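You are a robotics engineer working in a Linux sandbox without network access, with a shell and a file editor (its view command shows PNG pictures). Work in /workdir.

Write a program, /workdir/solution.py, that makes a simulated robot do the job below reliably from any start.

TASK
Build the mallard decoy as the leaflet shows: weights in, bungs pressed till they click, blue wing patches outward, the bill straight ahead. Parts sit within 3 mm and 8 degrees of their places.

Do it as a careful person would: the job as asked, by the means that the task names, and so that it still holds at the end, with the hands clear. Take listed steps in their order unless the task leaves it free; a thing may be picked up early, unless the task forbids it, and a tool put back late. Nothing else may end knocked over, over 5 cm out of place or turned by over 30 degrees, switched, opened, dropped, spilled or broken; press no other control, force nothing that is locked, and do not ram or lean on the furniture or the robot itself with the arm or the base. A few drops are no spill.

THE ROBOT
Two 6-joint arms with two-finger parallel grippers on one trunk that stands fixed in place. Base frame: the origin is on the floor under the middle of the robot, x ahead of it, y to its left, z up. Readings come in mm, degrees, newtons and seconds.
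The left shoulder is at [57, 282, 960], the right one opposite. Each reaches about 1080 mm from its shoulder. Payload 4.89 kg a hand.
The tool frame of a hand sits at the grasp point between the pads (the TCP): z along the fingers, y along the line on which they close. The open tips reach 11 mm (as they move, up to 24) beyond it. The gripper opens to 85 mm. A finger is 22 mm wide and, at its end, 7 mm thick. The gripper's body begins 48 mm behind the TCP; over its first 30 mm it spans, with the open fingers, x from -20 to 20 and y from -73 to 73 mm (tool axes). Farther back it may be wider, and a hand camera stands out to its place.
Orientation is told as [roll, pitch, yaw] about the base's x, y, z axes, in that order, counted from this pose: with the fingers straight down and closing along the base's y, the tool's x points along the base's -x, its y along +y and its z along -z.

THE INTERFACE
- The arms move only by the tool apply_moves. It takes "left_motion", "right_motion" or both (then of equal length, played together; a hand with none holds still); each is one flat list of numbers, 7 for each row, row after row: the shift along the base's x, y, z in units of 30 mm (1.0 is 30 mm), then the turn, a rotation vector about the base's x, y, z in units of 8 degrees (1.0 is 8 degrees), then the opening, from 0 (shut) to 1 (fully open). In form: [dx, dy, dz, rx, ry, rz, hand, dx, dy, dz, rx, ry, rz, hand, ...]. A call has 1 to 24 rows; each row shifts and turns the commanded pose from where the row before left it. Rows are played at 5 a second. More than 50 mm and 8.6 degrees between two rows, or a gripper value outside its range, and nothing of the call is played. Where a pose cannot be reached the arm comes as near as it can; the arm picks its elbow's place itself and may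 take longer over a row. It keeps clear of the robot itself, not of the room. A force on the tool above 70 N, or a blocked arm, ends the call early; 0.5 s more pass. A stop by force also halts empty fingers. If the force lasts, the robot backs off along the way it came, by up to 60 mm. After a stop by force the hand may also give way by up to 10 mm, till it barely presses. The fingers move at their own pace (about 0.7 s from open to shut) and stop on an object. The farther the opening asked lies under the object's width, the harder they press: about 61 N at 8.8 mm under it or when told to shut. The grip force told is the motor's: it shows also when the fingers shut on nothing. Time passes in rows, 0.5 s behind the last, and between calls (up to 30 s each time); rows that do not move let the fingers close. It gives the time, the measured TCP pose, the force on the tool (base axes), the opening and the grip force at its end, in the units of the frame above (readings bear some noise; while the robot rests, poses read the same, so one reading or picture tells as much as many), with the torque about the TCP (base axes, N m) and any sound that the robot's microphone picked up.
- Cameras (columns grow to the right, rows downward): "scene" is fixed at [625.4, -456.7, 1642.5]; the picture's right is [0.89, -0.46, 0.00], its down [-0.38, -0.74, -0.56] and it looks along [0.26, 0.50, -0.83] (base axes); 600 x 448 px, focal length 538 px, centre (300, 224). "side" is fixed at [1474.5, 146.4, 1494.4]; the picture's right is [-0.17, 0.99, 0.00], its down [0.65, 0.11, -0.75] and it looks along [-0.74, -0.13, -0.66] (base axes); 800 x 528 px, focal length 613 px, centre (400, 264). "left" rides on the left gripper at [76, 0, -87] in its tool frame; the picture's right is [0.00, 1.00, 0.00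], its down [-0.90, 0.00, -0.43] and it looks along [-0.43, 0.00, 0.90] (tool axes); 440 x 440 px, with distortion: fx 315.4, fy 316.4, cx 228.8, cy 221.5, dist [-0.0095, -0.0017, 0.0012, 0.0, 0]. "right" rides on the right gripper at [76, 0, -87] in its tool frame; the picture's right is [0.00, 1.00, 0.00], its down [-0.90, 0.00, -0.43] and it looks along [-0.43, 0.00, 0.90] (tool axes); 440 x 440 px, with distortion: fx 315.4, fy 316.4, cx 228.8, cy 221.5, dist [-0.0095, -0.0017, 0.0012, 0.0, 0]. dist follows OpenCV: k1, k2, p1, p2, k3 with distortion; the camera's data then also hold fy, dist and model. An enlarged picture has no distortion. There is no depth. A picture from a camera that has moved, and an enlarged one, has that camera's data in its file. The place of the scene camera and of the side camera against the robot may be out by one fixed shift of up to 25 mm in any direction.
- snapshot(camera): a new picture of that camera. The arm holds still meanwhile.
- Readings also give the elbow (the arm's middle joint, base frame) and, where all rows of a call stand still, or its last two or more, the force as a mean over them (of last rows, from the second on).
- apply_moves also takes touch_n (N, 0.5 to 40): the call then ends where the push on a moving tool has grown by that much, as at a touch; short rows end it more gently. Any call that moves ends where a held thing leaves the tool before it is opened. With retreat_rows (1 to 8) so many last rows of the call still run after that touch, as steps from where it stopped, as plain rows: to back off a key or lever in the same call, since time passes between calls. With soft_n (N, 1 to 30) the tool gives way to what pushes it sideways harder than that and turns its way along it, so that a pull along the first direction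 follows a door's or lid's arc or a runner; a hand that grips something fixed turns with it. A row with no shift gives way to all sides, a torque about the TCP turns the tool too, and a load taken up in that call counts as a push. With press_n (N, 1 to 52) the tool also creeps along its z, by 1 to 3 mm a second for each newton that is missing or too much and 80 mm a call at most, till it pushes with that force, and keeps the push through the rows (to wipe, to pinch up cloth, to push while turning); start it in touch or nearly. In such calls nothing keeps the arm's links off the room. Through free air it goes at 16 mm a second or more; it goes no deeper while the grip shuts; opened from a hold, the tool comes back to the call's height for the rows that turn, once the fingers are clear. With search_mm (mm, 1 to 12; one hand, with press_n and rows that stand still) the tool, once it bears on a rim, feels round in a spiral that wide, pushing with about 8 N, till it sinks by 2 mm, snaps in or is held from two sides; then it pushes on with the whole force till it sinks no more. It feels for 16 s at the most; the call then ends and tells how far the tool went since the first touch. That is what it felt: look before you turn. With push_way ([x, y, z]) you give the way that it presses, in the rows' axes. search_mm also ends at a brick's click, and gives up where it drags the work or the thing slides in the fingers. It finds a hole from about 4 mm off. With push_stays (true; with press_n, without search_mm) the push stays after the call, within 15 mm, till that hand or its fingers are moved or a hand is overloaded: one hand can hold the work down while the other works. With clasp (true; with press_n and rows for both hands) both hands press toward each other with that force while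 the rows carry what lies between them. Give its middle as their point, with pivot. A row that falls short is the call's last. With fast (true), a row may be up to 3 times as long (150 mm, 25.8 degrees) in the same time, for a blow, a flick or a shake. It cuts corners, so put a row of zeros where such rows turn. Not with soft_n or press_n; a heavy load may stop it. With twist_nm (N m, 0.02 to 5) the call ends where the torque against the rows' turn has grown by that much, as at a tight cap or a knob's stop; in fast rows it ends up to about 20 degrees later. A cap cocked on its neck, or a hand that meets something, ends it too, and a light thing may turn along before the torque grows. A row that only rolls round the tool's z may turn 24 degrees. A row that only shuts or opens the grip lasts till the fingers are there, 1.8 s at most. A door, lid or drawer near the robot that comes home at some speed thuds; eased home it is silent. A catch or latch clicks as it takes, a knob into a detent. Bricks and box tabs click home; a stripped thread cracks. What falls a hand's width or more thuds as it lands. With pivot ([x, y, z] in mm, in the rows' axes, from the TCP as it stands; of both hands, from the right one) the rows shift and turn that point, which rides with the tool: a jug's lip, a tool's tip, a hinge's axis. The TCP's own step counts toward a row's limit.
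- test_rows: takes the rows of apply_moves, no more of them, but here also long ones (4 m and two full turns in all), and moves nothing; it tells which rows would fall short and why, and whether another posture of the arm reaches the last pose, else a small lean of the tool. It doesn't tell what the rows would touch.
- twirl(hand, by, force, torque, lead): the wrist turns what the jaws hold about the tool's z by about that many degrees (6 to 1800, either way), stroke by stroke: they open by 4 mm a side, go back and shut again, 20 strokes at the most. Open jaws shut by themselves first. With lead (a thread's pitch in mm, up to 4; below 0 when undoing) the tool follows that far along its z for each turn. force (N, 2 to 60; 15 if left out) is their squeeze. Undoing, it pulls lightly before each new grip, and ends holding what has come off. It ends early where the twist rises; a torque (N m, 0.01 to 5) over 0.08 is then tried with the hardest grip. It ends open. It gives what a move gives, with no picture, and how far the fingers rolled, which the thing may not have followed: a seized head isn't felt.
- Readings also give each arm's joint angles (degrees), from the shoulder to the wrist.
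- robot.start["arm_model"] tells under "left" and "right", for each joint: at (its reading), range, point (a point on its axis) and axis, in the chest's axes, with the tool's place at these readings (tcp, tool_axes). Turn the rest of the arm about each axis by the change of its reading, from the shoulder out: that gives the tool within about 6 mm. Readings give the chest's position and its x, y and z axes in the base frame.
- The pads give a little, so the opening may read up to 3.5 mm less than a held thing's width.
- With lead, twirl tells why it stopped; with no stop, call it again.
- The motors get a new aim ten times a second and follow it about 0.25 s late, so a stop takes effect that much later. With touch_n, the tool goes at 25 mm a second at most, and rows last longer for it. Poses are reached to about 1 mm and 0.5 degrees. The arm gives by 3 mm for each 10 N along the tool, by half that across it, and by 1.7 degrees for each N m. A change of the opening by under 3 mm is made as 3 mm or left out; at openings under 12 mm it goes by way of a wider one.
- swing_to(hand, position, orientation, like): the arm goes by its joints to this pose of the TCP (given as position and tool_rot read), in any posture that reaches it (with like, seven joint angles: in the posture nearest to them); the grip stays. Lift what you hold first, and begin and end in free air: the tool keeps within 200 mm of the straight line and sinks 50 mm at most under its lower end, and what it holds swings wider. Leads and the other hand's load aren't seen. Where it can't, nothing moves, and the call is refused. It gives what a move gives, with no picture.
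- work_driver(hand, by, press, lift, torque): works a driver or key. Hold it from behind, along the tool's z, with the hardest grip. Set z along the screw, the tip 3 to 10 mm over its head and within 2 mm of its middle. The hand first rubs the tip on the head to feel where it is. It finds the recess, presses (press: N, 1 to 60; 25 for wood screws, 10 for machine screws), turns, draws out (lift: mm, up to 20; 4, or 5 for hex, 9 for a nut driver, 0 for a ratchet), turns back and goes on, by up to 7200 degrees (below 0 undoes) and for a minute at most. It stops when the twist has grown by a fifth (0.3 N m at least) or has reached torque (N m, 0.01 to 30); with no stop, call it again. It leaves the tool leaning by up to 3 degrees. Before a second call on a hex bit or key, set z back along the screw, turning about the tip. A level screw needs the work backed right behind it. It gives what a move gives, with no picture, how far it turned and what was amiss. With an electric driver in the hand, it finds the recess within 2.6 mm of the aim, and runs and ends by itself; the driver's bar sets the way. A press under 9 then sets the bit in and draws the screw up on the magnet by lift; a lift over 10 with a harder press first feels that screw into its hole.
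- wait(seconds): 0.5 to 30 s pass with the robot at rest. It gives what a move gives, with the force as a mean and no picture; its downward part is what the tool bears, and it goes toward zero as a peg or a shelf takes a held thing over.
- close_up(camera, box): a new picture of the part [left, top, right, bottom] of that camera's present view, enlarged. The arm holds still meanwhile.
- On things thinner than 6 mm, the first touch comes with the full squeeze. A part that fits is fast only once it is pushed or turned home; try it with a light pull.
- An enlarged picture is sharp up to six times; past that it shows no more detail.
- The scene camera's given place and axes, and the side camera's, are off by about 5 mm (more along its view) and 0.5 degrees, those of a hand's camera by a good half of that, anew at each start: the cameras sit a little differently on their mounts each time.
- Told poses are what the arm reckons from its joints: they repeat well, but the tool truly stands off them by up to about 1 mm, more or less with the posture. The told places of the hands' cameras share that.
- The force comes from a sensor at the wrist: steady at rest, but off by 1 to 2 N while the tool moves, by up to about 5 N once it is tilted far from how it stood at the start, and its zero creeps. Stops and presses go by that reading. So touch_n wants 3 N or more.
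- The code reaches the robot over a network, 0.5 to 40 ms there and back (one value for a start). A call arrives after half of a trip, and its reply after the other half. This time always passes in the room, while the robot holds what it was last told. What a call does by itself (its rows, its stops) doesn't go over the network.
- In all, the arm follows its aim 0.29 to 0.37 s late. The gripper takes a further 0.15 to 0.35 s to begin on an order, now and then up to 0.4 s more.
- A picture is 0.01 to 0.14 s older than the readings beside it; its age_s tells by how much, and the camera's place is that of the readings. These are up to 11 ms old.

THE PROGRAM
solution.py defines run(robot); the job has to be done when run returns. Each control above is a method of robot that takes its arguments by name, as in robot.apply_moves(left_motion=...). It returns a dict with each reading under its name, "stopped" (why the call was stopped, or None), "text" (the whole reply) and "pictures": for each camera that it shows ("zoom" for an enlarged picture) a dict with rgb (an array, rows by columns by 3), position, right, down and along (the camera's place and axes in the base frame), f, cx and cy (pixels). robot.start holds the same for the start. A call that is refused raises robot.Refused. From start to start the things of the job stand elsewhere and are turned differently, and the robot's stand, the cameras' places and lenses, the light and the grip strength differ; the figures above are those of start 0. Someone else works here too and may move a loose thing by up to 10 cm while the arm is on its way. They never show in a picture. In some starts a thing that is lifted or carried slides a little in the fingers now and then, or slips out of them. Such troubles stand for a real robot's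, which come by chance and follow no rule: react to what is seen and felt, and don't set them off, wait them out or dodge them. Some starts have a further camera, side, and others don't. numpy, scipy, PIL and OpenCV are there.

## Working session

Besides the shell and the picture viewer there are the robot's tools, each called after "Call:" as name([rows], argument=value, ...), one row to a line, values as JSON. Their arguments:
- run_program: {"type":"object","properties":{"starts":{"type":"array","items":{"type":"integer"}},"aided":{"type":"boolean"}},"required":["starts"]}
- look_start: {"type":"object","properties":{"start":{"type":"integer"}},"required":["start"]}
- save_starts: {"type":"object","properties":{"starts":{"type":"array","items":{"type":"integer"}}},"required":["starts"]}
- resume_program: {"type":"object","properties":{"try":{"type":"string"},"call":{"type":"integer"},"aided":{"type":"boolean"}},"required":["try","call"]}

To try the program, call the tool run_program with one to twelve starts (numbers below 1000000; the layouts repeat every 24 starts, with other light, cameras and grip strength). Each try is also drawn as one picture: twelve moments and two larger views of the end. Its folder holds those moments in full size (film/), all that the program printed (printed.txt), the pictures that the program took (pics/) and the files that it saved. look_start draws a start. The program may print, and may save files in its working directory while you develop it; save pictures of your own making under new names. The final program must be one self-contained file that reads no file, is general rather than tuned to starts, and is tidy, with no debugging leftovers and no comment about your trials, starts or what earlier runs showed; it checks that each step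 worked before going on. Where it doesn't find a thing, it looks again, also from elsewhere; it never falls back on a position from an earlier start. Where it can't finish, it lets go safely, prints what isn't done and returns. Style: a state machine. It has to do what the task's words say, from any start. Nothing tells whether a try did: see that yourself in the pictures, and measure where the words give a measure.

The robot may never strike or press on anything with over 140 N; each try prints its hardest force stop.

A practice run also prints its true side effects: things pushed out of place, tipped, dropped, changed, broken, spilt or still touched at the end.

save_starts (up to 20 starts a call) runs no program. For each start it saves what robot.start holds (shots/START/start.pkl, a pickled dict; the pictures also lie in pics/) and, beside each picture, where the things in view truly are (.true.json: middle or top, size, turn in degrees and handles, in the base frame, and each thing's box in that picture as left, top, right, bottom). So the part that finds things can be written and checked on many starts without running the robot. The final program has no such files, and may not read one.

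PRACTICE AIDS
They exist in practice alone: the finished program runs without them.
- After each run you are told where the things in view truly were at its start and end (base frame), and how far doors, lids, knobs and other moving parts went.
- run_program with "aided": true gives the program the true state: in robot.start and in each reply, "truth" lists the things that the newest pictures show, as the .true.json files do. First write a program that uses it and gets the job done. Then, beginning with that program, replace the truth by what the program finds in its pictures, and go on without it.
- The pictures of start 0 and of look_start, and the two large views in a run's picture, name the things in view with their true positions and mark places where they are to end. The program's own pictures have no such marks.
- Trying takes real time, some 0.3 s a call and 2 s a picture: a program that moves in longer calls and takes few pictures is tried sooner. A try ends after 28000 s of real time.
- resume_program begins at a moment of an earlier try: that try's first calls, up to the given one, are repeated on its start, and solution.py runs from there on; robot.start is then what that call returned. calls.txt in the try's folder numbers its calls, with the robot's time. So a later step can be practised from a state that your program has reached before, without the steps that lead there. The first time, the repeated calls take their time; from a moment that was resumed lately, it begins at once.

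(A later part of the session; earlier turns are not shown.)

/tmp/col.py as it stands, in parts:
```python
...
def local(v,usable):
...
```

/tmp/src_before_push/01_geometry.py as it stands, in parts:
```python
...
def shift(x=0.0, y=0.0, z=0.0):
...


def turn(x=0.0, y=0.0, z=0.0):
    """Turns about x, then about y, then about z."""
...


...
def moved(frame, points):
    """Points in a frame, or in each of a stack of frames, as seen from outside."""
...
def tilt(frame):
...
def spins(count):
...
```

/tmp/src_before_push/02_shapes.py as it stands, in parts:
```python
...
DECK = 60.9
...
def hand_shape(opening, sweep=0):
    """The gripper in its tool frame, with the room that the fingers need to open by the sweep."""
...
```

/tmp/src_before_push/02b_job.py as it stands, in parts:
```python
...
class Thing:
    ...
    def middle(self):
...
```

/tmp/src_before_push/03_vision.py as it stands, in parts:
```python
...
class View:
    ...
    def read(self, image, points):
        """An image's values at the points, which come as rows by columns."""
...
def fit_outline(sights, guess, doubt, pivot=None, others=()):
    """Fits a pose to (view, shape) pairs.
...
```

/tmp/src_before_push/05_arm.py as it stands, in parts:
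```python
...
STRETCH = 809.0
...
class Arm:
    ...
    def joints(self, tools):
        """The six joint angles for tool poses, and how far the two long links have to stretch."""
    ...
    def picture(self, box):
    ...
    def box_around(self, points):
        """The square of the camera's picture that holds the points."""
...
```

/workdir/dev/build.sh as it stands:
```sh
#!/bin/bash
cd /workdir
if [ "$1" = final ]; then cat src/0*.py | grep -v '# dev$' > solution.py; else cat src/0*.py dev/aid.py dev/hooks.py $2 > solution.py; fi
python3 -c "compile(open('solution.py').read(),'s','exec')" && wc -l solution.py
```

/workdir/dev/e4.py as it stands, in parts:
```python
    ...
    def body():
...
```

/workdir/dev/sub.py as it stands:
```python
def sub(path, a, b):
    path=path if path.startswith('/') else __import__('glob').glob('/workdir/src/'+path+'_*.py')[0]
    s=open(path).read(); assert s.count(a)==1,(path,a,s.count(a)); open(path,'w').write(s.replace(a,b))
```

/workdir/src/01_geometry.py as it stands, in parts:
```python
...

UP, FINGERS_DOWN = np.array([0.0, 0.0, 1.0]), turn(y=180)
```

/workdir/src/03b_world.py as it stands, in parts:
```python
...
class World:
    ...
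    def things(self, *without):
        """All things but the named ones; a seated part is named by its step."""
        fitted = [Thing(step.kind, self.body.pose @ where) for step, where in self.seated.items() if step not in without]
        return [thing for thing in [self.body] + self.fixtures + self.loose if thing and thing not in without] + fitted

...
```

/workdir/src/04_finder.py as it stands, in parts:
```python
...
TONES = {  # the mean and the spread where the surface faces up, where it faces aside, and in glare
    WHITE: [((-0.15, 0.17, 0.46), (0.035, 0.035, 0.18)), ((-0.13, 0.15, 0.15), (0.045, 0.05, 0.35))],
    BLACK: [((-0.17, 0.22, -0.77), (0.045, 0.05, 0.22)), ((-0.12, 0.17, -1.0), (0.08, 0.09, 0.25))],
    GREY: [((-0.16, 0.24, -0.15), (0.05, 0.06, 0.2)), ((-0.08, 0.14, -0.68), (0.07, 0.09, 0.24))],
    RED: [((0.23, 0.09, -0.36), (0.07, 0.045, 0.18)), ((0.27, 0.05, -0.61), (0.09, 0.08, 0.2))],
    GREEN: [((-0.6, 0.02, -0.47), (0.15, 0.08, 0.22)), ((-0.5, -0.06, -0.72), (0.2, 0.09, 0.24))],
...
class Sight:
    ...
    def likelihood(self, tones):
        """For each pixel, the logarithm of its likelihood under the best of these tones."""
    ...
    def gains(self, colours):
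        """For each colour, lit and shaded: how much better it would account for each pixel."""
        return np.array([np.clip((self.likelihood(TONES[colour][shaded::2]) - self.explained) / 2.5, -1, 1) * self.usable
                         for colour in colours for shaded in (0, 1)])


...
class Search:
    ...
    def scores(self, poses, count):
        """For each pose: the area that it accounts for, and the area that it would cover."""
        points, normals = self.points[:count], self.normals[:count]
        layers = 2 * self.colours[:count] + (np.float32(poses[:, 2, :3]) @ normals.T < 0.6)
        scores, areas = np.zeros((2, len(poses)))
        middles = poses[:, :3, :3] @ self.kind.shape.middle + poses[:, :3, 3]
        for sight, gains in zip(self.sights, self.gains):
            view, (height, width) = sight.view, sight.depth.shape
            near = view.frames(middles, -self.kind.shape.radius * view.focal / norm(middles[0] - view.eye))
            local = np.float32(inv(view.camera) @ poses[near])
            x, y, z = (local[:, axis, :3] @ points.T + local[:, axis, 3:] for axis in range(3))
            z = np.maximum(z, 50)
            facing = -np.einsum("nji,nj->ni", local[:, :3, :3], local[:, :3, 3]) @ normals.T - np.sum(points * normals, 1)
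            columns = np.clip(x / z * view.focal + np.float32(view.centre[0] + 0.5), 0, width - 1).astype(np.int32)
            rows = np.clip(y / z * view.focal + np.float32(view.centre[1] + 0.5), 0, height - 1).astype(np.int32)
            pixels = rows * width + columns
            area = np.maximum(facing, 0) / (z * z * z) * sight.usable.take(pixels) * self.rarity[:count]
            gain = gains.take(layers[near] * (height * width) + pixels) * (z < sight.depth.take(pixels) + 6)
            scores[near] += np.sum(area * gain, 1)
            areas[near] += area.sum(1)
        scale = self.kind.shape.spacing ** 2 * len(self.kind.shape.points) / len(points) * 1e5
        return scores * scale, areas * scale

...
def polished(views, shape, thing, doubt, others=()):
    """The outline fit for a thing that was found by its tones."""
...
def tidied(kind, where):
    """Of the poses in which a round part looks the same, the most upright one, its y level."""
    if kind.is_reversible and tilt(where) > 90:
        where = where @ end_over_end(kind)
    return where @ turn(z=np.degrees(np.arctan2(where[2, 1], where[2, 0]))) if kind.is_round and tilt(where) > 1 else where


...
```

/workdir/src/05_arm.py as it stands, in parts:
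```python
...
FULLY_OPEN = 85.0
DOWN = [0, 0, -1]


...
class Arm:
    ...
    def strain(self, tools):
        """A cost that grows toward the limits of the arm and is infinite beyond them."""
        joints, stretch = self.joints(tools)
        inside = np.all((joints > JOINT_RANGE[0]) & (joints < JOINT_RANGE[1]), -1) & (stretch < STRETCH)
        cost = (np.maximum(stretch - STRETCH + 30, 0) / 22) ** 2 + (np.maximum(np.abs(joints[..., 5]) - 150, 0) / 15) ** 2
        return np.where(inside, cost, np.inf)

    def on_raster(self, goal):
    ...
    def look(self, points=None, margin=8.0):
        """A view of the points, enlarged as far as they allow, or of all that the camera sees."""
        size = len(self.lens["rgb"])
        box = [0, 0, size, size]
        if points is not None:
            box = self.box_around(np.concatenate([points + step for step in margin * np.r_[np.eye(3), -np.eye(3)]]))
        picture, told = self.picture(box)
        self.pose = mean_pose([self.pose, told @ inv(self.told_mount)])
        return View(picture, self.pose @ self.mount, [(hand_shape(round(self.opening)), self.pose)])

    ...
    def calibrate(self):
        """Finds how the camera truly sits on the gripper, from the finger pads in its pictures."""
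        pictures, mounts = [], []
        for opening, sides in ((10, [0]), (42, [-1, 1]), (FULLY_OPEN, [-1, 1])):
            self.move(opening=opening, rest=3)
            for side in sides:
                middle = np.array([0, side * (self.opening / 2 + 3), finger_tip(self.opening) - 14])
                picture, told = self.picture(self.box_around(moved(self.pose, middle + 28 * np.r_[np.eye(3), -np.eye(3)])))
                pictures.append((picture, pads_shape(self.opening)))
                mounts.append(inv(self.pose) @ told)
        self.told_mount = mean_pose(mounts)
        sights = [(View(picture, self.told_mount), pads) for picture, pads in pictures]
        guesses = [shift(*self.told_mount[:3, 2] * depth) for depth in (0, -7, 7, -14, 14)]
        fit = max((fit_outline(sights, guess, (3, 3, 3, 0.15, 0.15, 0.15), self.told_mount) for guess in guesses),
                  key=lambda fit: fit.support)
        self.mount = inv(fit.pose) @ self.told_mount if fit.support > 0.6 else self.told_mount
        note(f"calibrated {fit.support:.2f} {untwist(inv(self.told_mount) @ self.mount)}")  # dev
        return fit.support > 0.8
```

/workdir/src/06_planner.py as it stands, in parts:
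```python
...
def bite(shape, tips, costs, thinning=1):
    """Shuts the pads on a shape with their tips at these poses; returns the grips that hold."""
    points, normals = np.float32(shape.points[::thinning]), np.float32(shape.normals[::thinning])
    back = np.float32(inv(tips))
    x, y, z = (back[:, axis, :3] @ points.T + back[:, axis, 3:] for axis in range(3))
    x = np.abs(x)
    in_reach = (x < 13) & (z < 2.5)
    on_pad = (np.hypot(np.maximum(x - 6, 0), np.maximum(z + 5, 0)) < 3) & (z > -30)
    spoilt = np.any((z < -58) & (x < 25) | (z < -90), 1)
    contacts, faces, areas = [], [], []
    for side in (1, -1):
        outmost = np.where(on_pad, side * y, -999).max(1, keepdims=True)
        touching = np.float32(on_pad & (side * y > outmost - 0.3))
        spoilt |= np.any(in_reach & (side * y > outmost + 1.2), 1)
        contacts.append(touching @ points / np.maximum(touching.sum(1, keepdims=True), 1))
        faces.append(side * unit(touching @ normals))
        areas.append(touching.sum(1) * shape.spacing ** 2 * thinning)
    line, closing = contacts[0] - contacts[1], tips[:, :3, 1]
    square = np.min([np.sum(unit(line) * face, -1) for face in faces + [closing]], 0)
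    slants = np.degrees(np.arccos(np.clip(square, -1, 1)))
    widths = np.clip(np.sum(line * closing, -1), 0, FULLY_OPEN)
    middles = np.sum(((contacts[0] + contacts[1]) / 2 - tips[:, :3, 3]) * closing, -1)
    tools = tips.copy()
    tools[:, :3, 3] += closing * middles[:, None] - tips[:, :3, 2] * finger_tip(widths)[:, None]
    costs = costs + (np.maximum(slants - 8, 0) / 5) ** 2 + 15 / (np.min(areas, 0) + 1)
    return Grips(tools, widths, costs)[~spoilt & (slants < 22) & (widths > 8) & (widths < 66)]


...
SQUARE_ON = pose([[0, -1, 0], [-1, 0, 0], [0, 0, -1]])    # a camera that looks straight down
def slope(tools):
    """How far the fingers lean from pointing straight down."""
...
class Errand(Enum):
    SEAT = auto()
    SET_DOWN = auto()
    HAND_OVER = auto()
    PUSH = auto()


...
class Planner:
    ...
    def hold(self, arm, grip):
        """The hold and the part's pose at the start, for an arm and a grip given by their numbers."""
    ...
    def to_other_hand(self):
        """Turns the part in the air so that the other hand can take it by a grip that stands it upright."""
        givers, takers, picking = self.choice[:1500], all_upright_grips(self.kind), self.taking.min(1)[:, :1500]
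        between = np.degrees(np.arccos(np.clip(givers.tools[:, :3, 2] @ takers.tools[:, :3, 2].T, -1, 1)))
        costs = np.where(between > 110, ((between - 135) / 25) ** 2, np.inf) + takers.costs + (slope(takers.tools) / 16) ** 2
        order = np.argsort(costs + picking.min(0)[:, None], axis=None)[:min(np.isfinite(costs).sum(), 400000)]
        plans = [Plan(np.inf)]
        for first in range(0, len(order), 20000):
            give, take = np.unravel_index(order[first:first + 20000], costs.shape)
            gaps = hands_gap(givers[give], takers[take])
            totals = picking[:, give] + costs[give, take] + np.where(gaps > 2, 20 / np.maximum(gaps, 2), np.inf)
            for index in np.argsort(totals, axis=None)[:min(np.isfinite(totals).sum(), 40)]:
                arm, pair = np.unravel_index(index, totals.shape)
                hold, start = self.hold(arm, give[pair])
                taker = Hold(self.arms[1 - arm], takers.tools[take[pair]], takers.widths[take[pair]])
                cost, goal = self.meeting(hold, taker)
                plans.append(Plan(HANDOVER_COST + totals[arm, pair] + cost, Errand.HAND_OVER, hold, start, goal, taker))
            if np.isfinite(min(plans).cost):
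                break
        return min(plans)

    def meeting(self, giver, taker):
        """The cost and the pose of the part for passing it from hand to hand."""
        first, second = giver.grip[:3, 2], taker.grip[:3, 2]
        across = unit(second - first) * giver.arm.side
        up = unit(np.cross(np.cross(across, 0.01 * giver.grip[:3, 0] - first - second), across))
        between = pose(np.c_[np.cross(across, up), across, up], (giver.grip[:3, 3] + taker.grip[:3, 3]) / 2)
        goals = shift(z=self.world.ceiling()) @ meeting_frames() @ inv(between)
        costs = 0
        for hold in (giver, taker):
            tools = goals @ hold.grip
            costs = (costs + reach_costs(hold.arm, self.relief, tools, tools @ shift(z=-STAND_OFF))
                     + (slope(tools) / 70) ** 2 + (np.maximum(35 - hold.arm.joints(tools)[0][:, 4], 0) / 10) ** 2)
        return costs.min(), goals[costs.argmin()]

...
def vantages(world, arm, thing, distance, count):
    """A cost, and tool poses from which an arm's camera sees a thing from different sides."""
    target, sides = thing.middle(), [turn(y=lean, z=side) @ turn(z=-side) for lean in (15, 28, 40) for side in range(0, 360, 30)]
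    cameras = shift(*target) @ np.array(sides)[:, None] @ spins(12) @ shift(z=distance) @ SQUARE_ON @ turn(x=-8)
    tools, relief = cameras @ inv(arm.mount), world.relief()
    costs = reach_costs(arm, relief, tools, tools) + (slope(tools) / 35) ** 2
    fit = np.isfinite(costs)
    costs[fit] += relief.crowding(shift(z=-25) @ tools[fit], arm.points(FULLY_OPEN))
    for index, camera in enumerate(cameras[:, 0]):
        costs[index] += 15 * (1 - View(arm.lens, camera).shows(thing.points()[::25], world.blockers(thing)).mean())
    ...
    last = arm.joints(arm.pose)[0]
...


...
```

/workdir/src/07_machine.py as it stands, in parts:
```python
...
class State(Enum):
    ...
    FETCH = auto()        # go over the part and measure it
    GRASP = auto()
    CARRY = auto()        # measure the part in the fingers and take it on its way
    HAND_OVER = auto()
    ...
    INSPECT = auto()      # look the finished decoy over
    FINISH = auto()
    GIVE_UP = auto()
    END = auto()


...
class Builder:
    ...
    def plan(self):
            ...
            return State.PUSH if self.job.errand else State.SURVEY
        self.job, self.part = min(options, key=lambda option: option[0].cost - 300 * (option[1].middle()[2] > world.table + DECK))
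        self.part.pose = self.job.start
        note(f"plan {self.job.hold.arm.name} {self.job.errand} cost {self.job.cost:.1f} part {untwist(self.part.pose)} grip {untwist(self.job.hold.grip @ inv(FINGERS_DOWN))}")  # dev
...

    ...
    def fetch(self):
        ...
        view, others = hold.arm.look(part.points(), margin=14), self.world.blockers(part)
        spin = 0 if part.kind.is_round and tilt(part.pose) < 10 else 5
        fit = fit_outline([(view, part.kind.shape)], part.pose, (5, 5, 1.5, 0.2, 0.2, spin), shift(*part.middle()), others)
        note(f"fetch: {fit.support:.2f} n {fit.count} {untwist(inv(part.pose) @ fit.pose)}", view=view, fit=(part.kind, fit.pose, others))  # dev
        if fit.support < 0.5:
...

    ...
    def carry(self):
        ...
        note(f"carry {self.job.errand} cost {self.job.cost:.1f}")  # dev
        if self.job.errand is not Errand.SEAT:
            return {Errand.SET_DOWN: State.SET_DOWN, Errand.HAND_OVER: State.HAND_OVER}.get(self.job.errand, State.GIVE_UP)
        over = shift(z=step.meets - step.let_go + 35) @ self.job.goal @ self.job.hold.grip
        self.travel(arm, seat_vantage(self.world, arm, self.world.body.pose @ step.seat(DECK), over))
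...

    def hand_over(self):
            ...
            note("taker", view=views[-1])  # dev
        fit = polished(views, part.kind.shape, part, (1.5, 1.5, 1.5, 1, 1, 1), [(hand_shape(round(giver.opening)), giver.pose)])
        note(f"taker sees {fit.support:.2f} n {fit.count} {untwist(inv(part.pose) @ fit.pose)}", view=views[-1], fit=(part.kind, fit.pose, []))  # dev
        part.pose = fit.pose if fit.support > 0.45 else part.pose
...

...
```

```bash
cd /workdir; cat > /tmp/e3.py <<'E'
exec(open('/workdir/dev/sub.py').read())
sub('03b','''        fitted = [Thing(step.kind, self.body.pose @ where) for step, where in self.seated.items() if step not in without]
''','''        fitted = [Thing(step.kind, self.body.pose @ self.seated[step]) for step in self.seated if step not in without]
''')
sub('04','''        return np.array([np.clip((self.likelihood(TONES[colour][shaded::2]) - self.explained) / 2.5, -1, 1) * self.usable
                         for colour in colours for shaded in (0, 1)])
''','''        likelihoods = np.array([self.likelihood(TONES[colour][shaded::2]) for colour in colours for shaded in (0, 1)])
        return np.clip((likelihoods - self.explained) / 2.5, -1, 1) * self.usable
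''')
sub('04','''            facing = -np.einsum("nji,nj->ni", local[:, :3, :3], local[:, :3, 3]) @ normals.T - np.sum(points * normals, 1)
''','''            eyes = -np.einsum("nji,nj->ni", local[:, :3, :3], local[:, :3, 3])
            facing = eyes @ normals.T - np.sum(points * normals, 1)
''')
sub('04','''    return where @ turn(z=np.degrees(np.arctan2(where[2, 1], where[2, 0]))) if kind.is_round and tilt(where) > 1 else where
''','''    if kind.is_round and tilt(where) > 1:
        where = where @ turn(z=np.degrees(np.arctan2(where[2, 1], where[2, 0])))
    return where
''')
sub('05','''        cost = (np.maximum(stretch - STRETCH + 30, 0) / 22) ** 2 + (np.maximum(np.abs(joints[..., 5]) - 150, 0) / 15) ** 2
        return np.where(inside, cost, np.inf)
''','''        return np.where(inside, excess(stretch, STRETCH - 30, 22) + excess(np.abs(joints[..., 5]), 150, 15), np.inf)
''')
sub('01','''UP, FINGERS_DOWN =''','''def excess(value, limit, scale):
    """A cost that sets in at the limit."""
    return (np.maximum(value - limit, 0) / scale) ** 2


UP, FINGERS_DOWN =''')
sub('06','(np.maximum(slants - 8, 0) / 5) ** 2','excess(slants, 8, 5)')
sub('06','(np.maximum(35 - hold.arm.joints(tools)[0][:, 4], 0) / 10) ** 2','excess(-hold.arm.joints(tools)[0][:, 4], -35, 10)')
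sub('05','''                picture, told = self.picture(self.box_around(moved(self.pose, middle + 28 * np.r_[np.eye(3), -np.eye(3)])))
''','''                picture, told = self.picture(self.box_around(moved(self.pose, middle + 28 * SIX_WAYS)))
''')
sub('05','margin * np.r_[np.eye(3), -np.eye(3)]','margin * SIX_WAYS')
sub('05','DOWN = [0, 0, -1]\n','DOWN, SIX_WAYS = [0, 0, -1], np.r_[np.eye(3), -np.eye(3)]\n')
sub('06','''        costs = np.where(between > 110, ((between - 135) / 25) ** 2, np.inf) + takers.costs + (slope(takers.tools) / 16) ** 2
''','''        costs = np.where(between > 110, ((between - 135) / 25) ** 2, np.inf)
        costs += takers.costs + (slope(takers.tools) / 16) ** 2
''')
sub('06','''    target, sides = thing.middle(), [turn(y=lean, z=side) @ turn(z=-side) for lean in (15, 28, 40) for side in range(0, 360, 30)]
    cameras = shift(*target) @ np.array(sides)[:, None] @ spins(12) @ shift(z=distance) @ SQUARE_ON @ turn(x=-8)
''','''    sides = np.array([turn(y=lean, z=side) @ turn(z=-side) for lean in (15, 28, 40) for side in range(0, 360, 30)])
    cameras = shift(*thing.middle()) @ sides[:, None] @ spins(12) @ shift(z=distance) @ SQUARE_ON @ turn(x=-8)
''')
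sub('07','''        self.job, self.part = min(options, key=lambda option: option[0].cost - 300 * (option[1].middle()[2] > world.table + DECK))
''','''        on_deck = [(plan, part) for plan, part in options if part.middle()[2] > world.table + DECK]
        self.job, self.part = min(on_deck or options, key=lambda option: option[0].cost)
''')
sub('07','''        spin = 0 if part.kind.is_round and tilt(part.pose) < 10 else 5
        fit = fit_outline([(view, part.kind.shape)], part.pose, (5, 5, 1.5, 0.2, 0.2, spin), shift(*part.middle()), others)
''','''        doubt = (5, 5, 1.5, 0.2, 0.2, 0 if part.kind.is_round and tilt(part.pose) < 10 else 5)
        fit = fit_outline([(view, part.kind.shape)], part.pose, doubt, shift(*part.middle()), others)
''')
sub('07','''        if self.job.errand is not Errand.SEAT:
            return {Errand.SET_DOWN: State.SET_DOWN, Errand.HAND_OVER: State.HAND_OVER}.get(self.job.errand, State.GIVE_UP)
''','''        if self.job.errand is not Errand.SEAT:
            return State[self.job.errand.name] if self.job.errand else State.GIVE_UP
''')
sub('07','''        fit = polished(views, part.kind.shape, part, (1.5, 1.5, 1.5, 1, 1, 1), [(hand_shape(round(giver.opening)), giver.pose)])
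''','''        in_the_way = [(hand_shape(round(giver.opening)), giver.pose)]
        fit = polished(views, part.kind.shape, part, (1.5, 1.5, 1.5, 1, 1, 1), in_the_way)
''')
sub('07','    GRASP = auto()\n','    GRASP = auto()        # take it and lift it\n')
sub('07','    HAND_OVER = auto()\n    SET_DOWN = auto()\n','    HAND_OVER = auto()    # pass a part that lay the wrong way up to the other hand\n    SET_DOWN = auto()     # put it on the table, to take it anew\n')
sub('07','    SEAT = auto()\n','    SEAT = auto()         # lower the part, press it if it fits tightly, and let go\n')
sub('07','    FINISH = auto()\n    GIVE_UP = auto()\n','    FINISH = auto()       # take the hands clear\n    GIVE_UP = auto()      # let go safely and tell what is not done\n')
E
python3 /tmp/e3.py; dev/build.sh final; python3 dev/lint.py; dev/build.sh dev; OMP_NUM_THREADS=1 python3 /tmp/t6.py 0 | cut -c1-230
```

```text
2226 solution.py
once: ['peer', 'give_up', 'seek_body', 'align', 'survey', 'recover', 'finish', 'carry', 'inspect', '__getitem__', 'check', 'hand_over', '__lt__', 'fetch', 'examine']
unused in paint {'y'}
[]
2367 solution.py
017_start0 | we l 0/0 | we l 0/0 | bu l 1/0 | bu l 3/15 | ta l 1/0 | le l 0/0 | ri r*SET 10/0 | do l 0/0 | ri l 0/0 | he r*SET 26/31 11s
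017_start2 | we l 0/5 | we l 0/0 | bu l 1/5 | bu l 1/0 | ta l 0/0 | le r*SET 8/0 | ri r 8/11 | do l 1/5 | ri l 2/20 | he r*SET 14/35 9s
022_start4 | we r 1/15 | we r 2/20 | bu r 3/15 | bu l 6/20 | ta l 4/30 | le r 9/11 | ri r 3/7 | do r 1/10 | ri r 1/10 | he r 4/16 8s
017_start6 | we l 0/0 | we l 1/10 | bu l 1/0 | bu l 2/10 | ta l 5/25 | le l 2/20 | ri r*SET 13/0 | do l 1/5 | ri l 0/0 | he r*SET 8/5 8s
018_start8 | we l 0/0 | we l 1/15 | bu l 1/0 | bu l 5/20 | ta l 1/5 | le r 1/15 | ri l 5/10 | do l 0/0 | ri l 0/0 | he r*SET 8/10 7s
018_start10 | we l 1/10 | we l 2/20 | bu l 2/10 | bu l 5/20 | ta l*SET 10/0 | le r 3/20 | ri r 13/40 | do l 1/10 | ri l 1/10 | he l 3/11 8s
018_start12 | we l 1/15 | we l 0/0 | bu l 3/10 | bu l 1/0 | ta l 3/11 | le r 6/35 | ri r 5/21 | do l 1/5 | ri l 1/5 | he r*SET 9/15 7s
018_start14 | we l 0/0 | we l 3/25 | bu l 1/0 | bu l 8/25 | ta l 1/15 | le r 0/0 | ri r 3/5 | do r 0/0 | ri l 0/0 | he r 1/15 5s
018_start16 | we r 1/10 | we r 0/0 | bu r 2/10 | bu r 1/0 | ta l*SET 13/15 | le r 3/25 | ri r 3/5 | do r 0/0 | ri r 2/20 | he r 1/0 7s
```

Call:
run_program(starts=[20,21,22,23,96,97,98,99,101,113,114,115], aided=false)

```text
start 20: the program ran to its end; ended at 795 s after 380 calls; force stops 0; side effects: none; picture: runs/023_start20/film.png
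truly, at the start (base frame, mm): decoy body middle [829.0, 118.0, 775.0], turned -92.0 degrees; ballast weight middle [961.0, 225.0, 755.0], turned 116.0 degrees; left wing middle [987.0, -45.0, 754.0], turned 70.0 degrees; ballast weight middle [1026.0, 145.0, 755.0], turned 144.0 degrees; right wing middle [900.0, -215.0, 754.0], turned -119.0 degrees; decoy tail middle [887.0, 304.0, 756.0], turned 0.0 degrees; neck dowel middle [778.0, -162.0, 771.0], turned -109.0 degrees; neck ring middle [794.0, 374.0, 744.0], turned 166.0 degrees; decoy head middle [738.0, -282.0, 772.0], turned 138.0 degrees; wooden bung middle [676.0, 65.0, 749.0], turned 164.0 degrees; wooden bung middle [725.0, 379.0, 749.0], turned 128.0 degrees; dowel block middle [778.0, -162.0, 750.0], turned -109.0 degrees
truly, at the end (base frame, mm): decoy body middle [828.0, 118.0, 775.0], turned -92.0 degrees; ballast weight middle [858.0, 102.0, 775.0], turned 28.0 degrees; left wing middle [860.0, 129.0, 814.0], turned -92.0 degrees; ballast weight middle [797.0, 104.0, 775.0], turned -91.0 degrees; right wing middle [798.0, 131.0, 814.0], turned -93.0 degrees; decoy tail middle [832.0, 230.0, 816.0], turned -92.0 degrees; neck dowel middle [825.0, 31.0, 804.0], turned -152.0 degrees; neck ring middle [825.0, 31.0, 805.0], turned -24.0 degrees; decoy head middle [824.0, 1.0, 842.0], turned -92.0 degrees; wooden bung middle [858.0, 101.0, 802.0], turned -179.0 degrees; wooden bung middle [796.0, 104.0, 802.0], turned -169.0 degrees
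The decoy is built.
 CALIBRATE SURVEY |weight: ok FETCH GRASP <slip> RECOVER SURVEY PEER EXAMINE ok |bung: ok ok |tail: ok |left: pick SET_DOWN CARRY SET_DOWN <slip> RECOVER <slip> SURVEY EXAMINE ok |right: ok |dowel: pick <slip> <thud> RECOVER SURVEY EXAMINE pick HAND_OVER CARRY put |ring: ok |head: ok INSPECT FINISH

start 21: the program ran to its end; ended at 951 s after 399 calls; force stops 0; side effects: none; picture: runs/023_start21/film.png
truly, at the start (base frame, mm): decoy body middle [883.0, 112.0, 775.0], turned 115.0 degrees; ballast weight middle [647.0, -10.0, 755.0], turned -27.0 degrees; left wing middle [751.0, -224.0, 754.0], turned -59.0 degrees; ballast weight middle [708.0, 340.0, 755.0], turned 35.0 degrees; right wing middle [1100.0, -224.0, 754.0], turned -111.0 degrees; decoy tail middle [961.0, 317.0, 756.0], turned -180.0 degrees; neck dowel middle [706.0, -96.0, 771.0], turned -99.0 degrees; neck ring middle [703.0, 85.0, 744.0], turned 82.0 degrees; decoy head middle [899.0, -132.0, 772.0], turned 89.0 degrees; wooden bung middle [647.0, 98.0, 749.0], turned 159.0 degrees; wooden bung middle [717.0, 269.0, 749.0], turned -50.0 degrees; dowel block middle [706.0, -96.0, 750.0], turned -99.0 degrees
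truly, at the end (base frame, mm): decoy body middle [883.0, 112.0, 775.0], turned 115.0 degrees; ballast weight middle [904.0, 139.0, 775.0], turned -36.0 degrees; left wing middle [860.0, 89.0, 814.0], turned 115.0 degrees; ballast weight middle [849.0, 113.0, 775.0], turned 100.0 degrees; right wing middle [1134.0, -225.0, 754.0], turned -107.0 degrees; decoy tail middle [931.0, 10.0, 816.0], turned 115.0 degrees; neck dowel middle [706.0, -96.0, 771.0], turned -99.0 degrees; neck ring middle [714.0, 32.0, 744.0], turned 83.0 degrees; decoy head middle [899.0, -132.0, 772.0], turned 89.0 degrees; wooden bung middle [905.0, 139.0, 802.0], turned -77.0 degrees; wooden bung middle [849.0, 113.0, 801.0], turned 161.0 degrees
Not done: right wing, dowel, ring, head
 CALIBRATE SURVEY |weight: ok ok |bung: ok PRESS CHECK ok PRESS CHECK |tail: ok |left: ok PUSH EXAMINE PUSH EXAMINE EXAMINE SURVEY SURVEY SURVEY EXAMINE SURVEY SURVEY SURVEY EXAMINE SURVEY SURVEY GIVE_UP

start 22: the program ran to its end; ended at 534 s after 276 calls; force stops 0; side effects: none; picture: runs/023_start22/film.png
truly, at the start (base frame, mm): decoy body middle [945.0, 24.0, 775.0], turned 95.0 degrees; ballast weight middle [825.0, 80.0, 755.0], turned 143.0 degrees; left wing middle [684.0, -382.0, 754.0], turned -70.0 degrees; ballast weight middle [700.0, -59.0, 755.0], turned -41.0 degrees; right wing middle [882.0, -280.0, 754.0], turned 38.0 degrees; decoy tail middle [747.0, 112.0, 756.0], turned -11.0 degrees; neck dowel middle [684.0, -165.0, 771.0], turned -96.0 degrees; neck ring middle [826.0, -132.0, 744.0], turned -84.0 degrees; decoy head middle [843.0, -457.0, 772.0], turned -84.0 degrees; wooden bung middle [822.0, -48.0, 749.0], turned 8.0 degrees; wooden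 bung middle [760.0, 210.0, 749.0], turned 85.0 degrees; dowel block middle [684.0, -165.0, 750.0], turned -96.0 degrees
truly, at the end (base frame, mm): decoy body middle [945.0, 24.0, 775.0], turned 94.0 degrees; ballast weight middle [913.0, 37.0, 775.0], turned 127.0 degrees; left wing middle [915.0, 11.0, 814.0], turned 94.0 degrees; ballast weight middle [975.0, 42.0, 775.0], turned 70.0 degrees; right wing middle [977.0, 15.0, 814.0], turned 95.0 degrees; decoy tail middle [953.0, -87.0, 816.0], turned 94.0 degrees; neck dowel middle [939.0, 111.0, 804.0], turned -133.0 degrees; neck ring middle [939.0, 111.0, 805.0], turned -63.0 degrees; decoy head middle [938.0, 142.0, 842.0], turned 94.0 degrees; wooden bung middle [975.0, 42.0, 802.0], turned 87.0 degrees; wooden bung middle [913.0, 37.0, 802.0], turned 53.0 degrees
The decoy is built.
 CALIBRATE SURVEY |weight: ok ok |bung: ok ok |tail: pick SET_DOWN ok |left: ok |right: pick SET_DOWN ok |dowel: ok |ring: ok |head: pick SET_DOWN ok INSPECT FINISH

start 23: the program ran to its end; ended at 619 s after 314 calls; force stops 0; side effects: none; picture: runs/023_start23/film.png
truly, at the start (base frame, mm): decoy body middle [870.0, 33.0, 775.0], turned -90.0 degrees; ballast weight middle [691.0, 259.0, 755.0], turned -106.0 degrees; left wing middle [770.0, -221.0, 754.0], turned -40.0 degrees; ballast weight middle [706.0, 60.0, 755.0], turned 166.0 degrees; right wing middle [807.0, -342.0, 754.0], turned -174.0 degrees; decoy tail middle [986.0, 342.0, 756.0], turned -78.0 degrees; neck dowel middle [703.0, -34.0, 771.0], turned -81.0 degrees; neck ring middle [900.0, 255.0, 744.0], turned 168.0 degrees; decoy head middle [967.0, -227.0, 772.0], turned -130.0 degrees; wooden bung middle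 [762.0, 50.0, 749.0], turned 12.0 degrees; wooden bung middle [787.0, 266.0, 749.0], turned 178.0 degrees; dowel block middle [703.0, -34.0, 750.0], turned -81.0 degrees
truly, at the end (base frame, mm): decoy body middle [870.0, 34.0, 775.0], turned -90.0 degrees; ballast weight middle [839.0, 18.0, 775.0], turned -104.0 degrees; left wing middle [901.0, 46.0, 814.0], turned -90.0 degrees; ballast weight middle [900.0, 18.0, 775.0], turned -122.0 degrees; right wing middle [839.0, 45.0, 814.0], turned -90.0 degrees; decoy tail middle [870.0, 146.0, 816.0], turned -91.0 degrees; neck dowel middle [870.0, -54.0, 804.0], turned -74.0 degrees; neck ring middle [870.0, -54.0, 805.0], turned -134.0 degrees; decoy head middle [870.0, -84.0, 842.0], turned -90.0 degrees; wooden bung middle [839.0, 18.0, 802.0], turned 50.0 degrees; wooden bung middle [901.0, 18.0, 802.0], turned 148.0 degrees
The decoy is built.
 CALIBRATE SURVEY |weight: FETCH GRASP <slip> RECOVER SURVEY PEER EXAMINE ok ok |bung: ok ok |tail: ok |left: ok |right: ok |dowel: ok PRESS CHECK |ring: FETCH EXAMINE EXAMINE ok |head: pick ALIGN SEAT <stopped in row 4 (right hand): it sank and bears again, or is held from > CHECK INSPECT FINISH

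start 96: the program ran to its end; ended at 576 s after 289 calls; force stops 0; side effects: none; picture: runs/023_start96/film.png
truly, at the start (base frame, mm): decoy body middle [875.0, 189.0, 775.0], turned 91.0 degrees; ballast weight middle [677.0, 354.0, 755.0], turned -16.0 degrees; left wing middle [698.0, -175.0, 754.0], turned 131.0 degrees; ballast weight middle [703.0, -5.0, 755.0], turned -172.0 degrees; right wing middle [865.0, -175.0, 754.0], turned -73.0 degrees; decoy tail middle [845.0, 388.0, 756.0], turned -117.0 degrees; neck dowel middle [716.0, -67.0, 771.0], turned -89.0 degrees; neck ring middle [757.0, 139.0, 744.0], turned -79.0 degrees; decoy head middle [1043.0, -207.0, 772.0], turned -60.0 degrees; wooden bung middle [897.0, -31.0, 749.0], turned 9.0 degrees; wooden bung middle [655.0, 145.0, 749.0], turned -42.0 degrees; dowel block middle [716.0, -67.0, 750.0], turned -89.0 degrees
truly, at the end (base frame, mm): decoy body middle [875.0, 189.0, 775.0], turned 91.0 degrees; ballast weight middle [907.0, 205.0, 775.0], turned 15.0 degrees; left wing middle [845.0, 177.0, 814.0], turned 91.0 degrees; ballast weight middle [844.0, 204.0, 775.0], turned 68.0 degrees; right wing middle [907.0, 178.0, 814.0], turned 91.0 degrees; decoy tail middle [877.0, 77.0, 816.0], turned 91.0 degrees; neck dowel middle [873.0, 277.0, 804.0], turned 78.0 degrees; neck ring middle [873.0, 276.0, 806.0], turned -136.0 degrees; decoy head middle [874.0, 307.0, 842.0], turned 91.0 degrees; wooden bung middle [906.0, 205.0, 802.0], turned 34.0 degrees; wooden bung middle [844.0, 204.0, 802.0], turned 129.0 degrees
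The decoy is built.
 CALIBRATE SURVEY |weight: ok ok |bung: ok PRESS CHECK ok |tail: ok |left: ok |right: pick SET_DOWN ok |dowel: ok PRESS CHECK |ring: ok |head: pick SET_DOWN ok INSPECT FINISH

start 97: the program ran to its end; ended at 527 s after 267 calls; force stops 0; side effects: none; picture: runs/023_start97/film.png
truly, at the start (base frame, mm): decoy body middle [913.0, -126.0, 775.0], turned -98.0 degrees; ballast weight middle [799.0, 168.0, 755.0], turned 77.0 degrees; left wing middle [702.0, -425.0, 754.0], turned 163.0 degrees; ballast weight middle [772.0, -29.0, 755.0], turned 0.0 degrees; right wing middle [832.0, -486.0, 754.0], turned -66.0 degrees; decoy tail middle [937.0, 153.0, 756.0], turned -2.0 degrees; neck dowel middle [741.0, -275.0, 771.0], turned -83.0 degrees; neck ring middle [694.0, -58.0, 744.0], turned -44.0 degrees; decoy head middle [855.0, -346.0, 772.0], turned 7.0 degrees; wooden bung middle [766.0, -147.0, 749.0], turned -87.0 degrees; wooden bung middle [671.0, 158.0, 749.0], turned 54.0 degrees; dowel block middle [741.0, -275.0, 750.0], turned -83.0 degrees
truly, at the end (base frame, mm): decoy body middle [913.0, -126.0, 775.0], turned -98.0 degrees; ballast weight middle [880.0, -136.0, 775.0], turned -8.0 degrees; left wing middle [945.0, -119.0, 814.0], turned -99.0 degrees; ballast weight middle [941.0, -146.0, 775.0], turned -124.0 degrees; right wing middle [884.0, -110.0, 814.0], turned -98.0 degrees; decoy tail middle [929.0, -15.0, 816.0], turned -98.0 degrees; neck dowel middle [899.0, -213.0, 804.0], turned 94.0 degrees; neck ring middle [899.0, -213.0, 805.0], turned -116.0 degrees; decoy head middle [895.0, -243.0, 842.0], turned -98.0 degrees; wooden bung middle [880.0, -137.0, 802.0], turned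 -52.0 degrees; wooden bung middle [941.0, -146.0, 802.0], turned -97.0 degrees
The decoy is built.
 CALIBRATE SURVEY |weight: ok ok |bung: ok ok |tail: pick SET_DOWN ok |left: ok |right: ok |dowel: ok PRESS CHECK |ring: ok |head: ok INSPECT FINISH

start 98: the program ran to its end; ended at 604 s after 304 calls; force stops 0; side effects: none; picture: runs/023_start98/film.png
truly, at the start (base frame, mm): decoy body middle [867.0, 105.0, 775.0], turned -81.0 degrees; ballast weight middle [672.0, 100.0, 755.0], turned -47.0 degrees; left wing middle [790.0, -268.0, 754.0], turned 149.0 degrees; ballast weight middle [693.0, 259.0, 755.0], turned 5.0 degrees; right wing middle [907.0, -145.0, 754.0], turned 10.0 degrees; decoy tail middle [795.0, 383.0, 756.0], turned -109.0 degrees; neck dowel middle [680.0, 3.0, 771.0], turned -74.0 degrees; neck ring middle [1022.0, 228.0, 744.0], turned -177.0 degrees; decoy head middle [1087.0, -187.0, 772.0], turned 19.0 degrees; wooden bung middle [752.0, 306.0, 749.0], turned -32.0 degrees; wooden bung middle [917.0, 359.0, 749.0], turned 84.0 degrees; dowel block middle [680.0, 3.0, 750.0], turned -74.0 degrees
truly, at the end (base frame, mm): decoy body middle [867.0, 105.0, 775.0], turned -81.0 degrees; ballast weight middle [900.0, 95.0, 775.0], turned 43.0 degrees; left wing middle [896.0, 121.0, 814.0], turned -81.0 degrees; ballast weight middle [839.0, 86.0, 775.0], turned 84.0 degrees; right wing middle [834.0, 112.0, 814.0], turned -81.0 degrees; decoy tail middle [851.0, 216.0, 816.0], turned -81.0 degrees; neck dowel middle [881.0, 18.0, 804.0], turned -49.0 degrees; neck ring middle [881.0, 18.0, 805.0], turned 116.0 degrees; decoy head middle [886.0, -11.0, 842.0], turned -81.0 degrees; wooden bung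 middle [839.0, 85.0, 802.0], turned -45.0 degrees; wooden bung middle [900.0, 94.0, 802.0], turned 59.0 degrees
The decoy is built.
 CALIBRATE SURVEY |weight: ok ok |bung: ok ok |tail: ok |left: pick SET_DOWN ok |right: pick ALIGN <slip> RECOVER SURVEY EXAMINE pick ALIGN CARRY put |dowel: FETCH ok |ring: ok |head: pick SET_DOWN ok INSPECT FINISH

start 99: the program ran to its end; ended at 444 s after 238 calls; force stops 0; side effects: none; picture: runs/023_start99/film.png
truly, at the start (base frame, mm): decoy body middle [870.0, -17.0, 775.0], turned -90.0 degrees; ballast weight middle [736.0, 48.0, 755.0], turned -118.0 degrees; left wing middle [851.0, -433.0, 754.0], turned -92.0 degrees; ballast weight middle [651.0, 221.0, 755.0], turned -143.0 degrees; right wing middle [813.0, -249.0, 754.0], turned 78.0 degrees; decoy tail middle [901.0, 205.0, 756.0], turned 12.0 degrees; neck dowel middle [709.0, -224.0, 771.0], turned -64.0 degrees; neck ring middle [752.0, 359.0, 744.0], turned 134.0 degrees; decoy head middle [991.0, 26.0, 772.0], turned -84.0 degrees; wooden bung middle [750.0, -137.0, 749.0], turned 124.0 degrees; wooden bung middle [788.0, 223.0, 749.0], turned 111.0 degrees; dowel block middle [709.0, -224.0, 750.0], turned -64.0 degrees
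truly, at the end (base frame, mm): decoy body middle [870.0, -17.0, 775.0], turned -90.0 degrees; ballast weight middle [839.0, -32.0, 775.0], turned -62.0 degrees; left wing middle [901.0, -5.0, 814.0], turned -91.0 degrees; ballast weight middle [902.0, -33.0, 775.0], turned 132.0 degrees; right wing middle [839.0, -6.0, 814.0], turned -90.0 degrees; decoy tail middle [869.0, 95.0, 816.0], turned -90.0 degrees; neck dowel middle [871.0, -105.0, 804.0], turned 60.0 degrees; neck ring middle [870.0, -105.0, 805.0], turned 87.0 degrees; decoy head middle [870.0, -135.0, 842.0], turned -90.0 degrees; wooden bung middle [901.0, -32.0, 802.0], turned -162.0 degrees; wooden bung middle [839.0, -33.0, 802.0], turned -159.0 degrees
The decoy is built.
 CALIBRATE SURVEY |weight: ok ok |bung: ok ok |tail: ok |left: ok |right: ok |dowel: ok |ring: ok |head: ok INSPECT FINISH

start 101: the program ran to its end; ended at 492 s after 248 calls; force stops 0; side effects: none; picture: runs/023_start101/film.png
truly, at the start (base frame, mm): decoy body middle [854.0, 1.0, 775.0], turned -94.0 degrees; ballast weight middle [776.0, 363.0, 755.0], turned -20.0 degrees; left wing middle [724.0, -391.0, 754.0], turned 14.0 degrees; ballast weight middle [967.0, 152.0, 755.0], turned 119.0 degrees; right wing middle [872.0, -260.0, 754.0], turned 85.0 degrees; decoy tail middle [874.0, 205.0, 756.0], turned -162.0 degrees; neck dowel middle [702.0, -149.0, 771.0], turned -91.0 degrees; neck ring middle [728.0, 182.0, 744.0], turned -139.0 degrees; decoy head middle [682.0, -236.0, 772.0], turned -157.0 degrees; wooden bung middle [876.0, 283.0, 749.0], turned -153.0 degrees; wooden bung middle [965.0, 202.0, 749.0], turned 54.0 degrees; dowel block middle [702.0, -149.0, 750.0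], turned -91.0 degrees
truly, at the end (base frame, mm): decoy body middle [854.0, 1.0, 775.0], turned -94.0 degrees; ballast weight middle [884.0, -16.0, 775.0], turned -113.0 degrees; left wing middle [886.0, 10.0, 814.0], turned -94.0 degrees; ballast weight middle [822.0, -13.0, 775.0], turned -153.0 degrees; right wing middle [824.0, 14.0, 814.0], turned -94.0 degrees; decoy tail middle [862.0, 113.0, 816.0], turned -94.0 degrees; neck dowel middle [848.0, -87.0, 804.0], turned 127.0 degrees; neck ring middle [848.0, -87.0, 805.0], turned 71.0 degrees; decoy head middle [845.0, -116.0, 842.0], turned -94.0 degrees; wooden bung middle [883.0, -17.0, 802.0], turned 129.0 degrees; wooden bung middle [822.0, -12.0, 802.0], turned -39.0 degrees
The decoy is built.
 CALIBRATE SURVEY |weight: ok ok |bung: ok PRESS CHECK ok |tail: ok |left: ok |right: ok |dowel: ok |ring: ok |head: ok INSPECT FINISH

start 113: the program ran to its end; ended at 642 s after 315 calls; force stops 0; side effects: none; picture: runs/023_start113/film.png
truly, at the start (base frame, mm): decoy body middle [885.0, -31.0, 775.0], turned -69.0 degrees; ballast weight middle [728.0, -96.0, 755.0], turned 174.0 degrees; left wing middle [705.0, -368.0, 754.0], turned -73.0 degrees; ballast weight middle [740.0, 248.0, 755.0], turned -149.0 degrees; right wing middle [934.0, -270.0, 754.0], turned 94.0 degrees; decoy tail middle [863.0, 322.0, 756.0], turned -19.0 degrees; neck dowel middle [700.0, -204.0, 771.0], turned -105.0 degrees; neck ring middle [876.0, 245.0, 744.0], turned 24.0 degrees; decoy head middle [1058.0, -271.0, 772.0], turned 52.0 degrees; wooden bung middle [735.0, 173.0, 749.0], turned -139.0 degrees; wooden bung middle [676.0, 142.0, 749.0], turned 120.0 degrees; dowel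 block middle [700.0, -204.0, 750.0], turned -105.0 degrees
truly, at the end (base frame, mm): decoy body middle [885.0, -31.0, 775.0], turned -69.0 degrees; ballast weight middle [919.0, -35.0, 775.0], turned -153.0 degrees; left wing middle [909.0, -10.0, 814.0], turned -69.0 degrees; ballast weight middle [862.0, -57.0, 775.0], turned -48.0 degrees; right wing middle [852.0, -32.0, 814.0], turned -69.0 degrees; decoy tail middle [845.0, 73.0, 816.0], turned -69.0 degrees; neck dowel middle [917.0, -114.0, 804.0], turned -108.0 degrees; neck ring middle [917.0, -114.0, 805.0], turned -84.0 degrees; decoy head middle [928.0, -142.0, 842.0], turned -69.0 degrees; wooden bung middle [919.0, -35.0, 802.0], turned -125.0 degrees; wooden bung middle [861.0, -57.0, 802.0], turned 30.0 degrees
The decoy is built.
 CALIBRATE SURVEY |weight: ok ok |bung: ok ok |tail: FETCH EXAMINE EXAMINE ok |left: ok |right: ok |dowel: ok |ring: ok |head: pick ALIGN SEAT CARRY ALIGN SEAT CARRY ALIGN SEAT CARRY ALIGN SEAT <stopped in row 4 (right hand): it sank and bears again, or is held from > CHECK INSPECT FINISH

start 114: the program ran to its end; ended at 488 s after 249 calls; force stops 0; side effects: none; picture: runs/023_start114/film.png
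truly, at the start (base frame, mm): decoy body middle [911.0, -58.0, 775.0], turned -115.0 degrees; ballast weight middle [799.0, 145.0, 755.0], turned -149.0 degrees; left wing middle [697.0, 8.0, 754.0], turned -12.0 degrees; ballast weight middle [731.0, 204.0, 755.0], turned -99.0 degrees; right wing middle [719.0, -324.0, 754.0], turned 62.0 degrees; decoy tail middle [809.0, 333.0, 756.0], turned 51.0 degrees; neck dowel middle [708.0, -195.0, 771.0], turned -59.0 degrees; neck ring middle [850.0, 231.0, 744.0], turned -125.0 degrees; decoy head middle [963.0, -359.0, 772.0], turned 101.0 degrees; wooden bung middle [716.0, 78.0, 749.0], turned -167.0 degrees; wooden bung middle [917.0, 192.0, 749.0], turned -110.0 degrees; dowel block middle [708.0, -195.0, 750.0], turned -59.0 degrees
truly, at the end (base frame, mm): decoy body middle [910.0, -59.0, 775.0], turned -115.0 degrees; ballast weight middle [875.0, -60.0, 775.0], turned -119.0 degrees; left wing middle [943.0, -62.0, 814.0], turned -115.0 degrees; ballast weight middle [932.0, -86.0, 775.0], turned -97.0 degrees; right wing middle [887.0, -36.0, 814.0], turned -115.0 degrees; decoy tail middle [957.0, 42.0, 816.0], turned -115.0 degrees; neck dowel middle [874.0, -138.0, 804.0], turned 34.0 degrees; neck ring middle [874.0, -138.0, 805.0], turned 161.0 degrees; decoy head middle [861.0, -165.0, 842.0], turned -116.0 degrees; wooden bung middle [931.0, -86.0, 802.0], turned -140.0 degrees; wooden bung middle [875.0, -60.0, 802.0], turned -41.0 degrees
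The decoy is built.
 CALIBRATE SURVEY |weight: ok ok |bung: ok ok |tail: pick SET_DOWN ok |left: ok |right: ok |dowel: ok |ring: ok |head: ok INSPECT FINISH

start 115: the program ran to its end; ended at 908 s after 407 calls; force stops 0; side effects: none; picture: runs/023_start115/film.png
truly, at the start (base frame, mm): decoy body middle [874.0, 9.0, 775.0], turned -90.0 degrees; ballast weight middle [716.0, 254.0, 755.0], turned -122.0 degrees; left wing middle [694.0, -233.0, 754.0], turned 15.0 degrees; ballast weight middle [646.0, -60.0, 755.0], turned -59.0 degrees; right wing middle [781.0, -353.0, 754.0], turned 14.0 degrees; decoy tail middle [907.0, 253.0, 756.0], turned -125.0 degrees; neck dowel middle [705.0, -129.0, 771.0], turned -98.0 degrees; neck ring middle [1010.0, -45.0, 744.0], turned -137.0 degrees; decoy head middle [1040.0, -206.0, 772.0], turned 110.0 degrees; wooden bung middle [723.0, 74.0, 749.0], turned 19.0 degrees; wooden bung middle [670.0, 5.0, 749.0], turned -99.0 degrees; dowel block middle [705.0, -129.0, 750.0], turned -98.0 degrees
truly, at the end (base frame, mm): decoy body middle [874.0, 9.0, 775.0], turned -90.0 degrees; ballast weight middle [906.0, -6.0, 775.0], turned -111.0 degrees; left wing middle [905.0, 21.0, 814.0], turned -90.0 degrees; ballast weight middle [843.0, -7.0, 775.0], turned -169.0 degrees; right wing middle [844.0, 20.0, 814.0], turned -90.0 degrees; decoy tail middle [874.0, 122.0, 816.0], turned -90.0 degrees; neck dowel middle [874.0, -78.0, 804.0], turned 119.0 degrees; neck ring middle [1025.0, -11.0, 744.0], turned -137.0 degrees; decoy head middle [1040.0, -206.0, 772.0], turned 110.0 degrees; wooden bung middle [843.0, -6.0, 801.0], turned -104.0 degrees; wooden bung middle [905.0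, -6.0, 802.0], turned -79.0 degrees
Not done: ring, head
 CALIBRATE SURVEY |weight: ok ok |bung: ok ok PRESS CHECK |tail: ok |left: ok |right: ok |dowel: ok SURVEY SURVEY SURVEY EXAMINE PUSH EXAMINE SURVEY SURVEY SURVEY EXAMINE SURVEY SURVEY GIVE_UP
```

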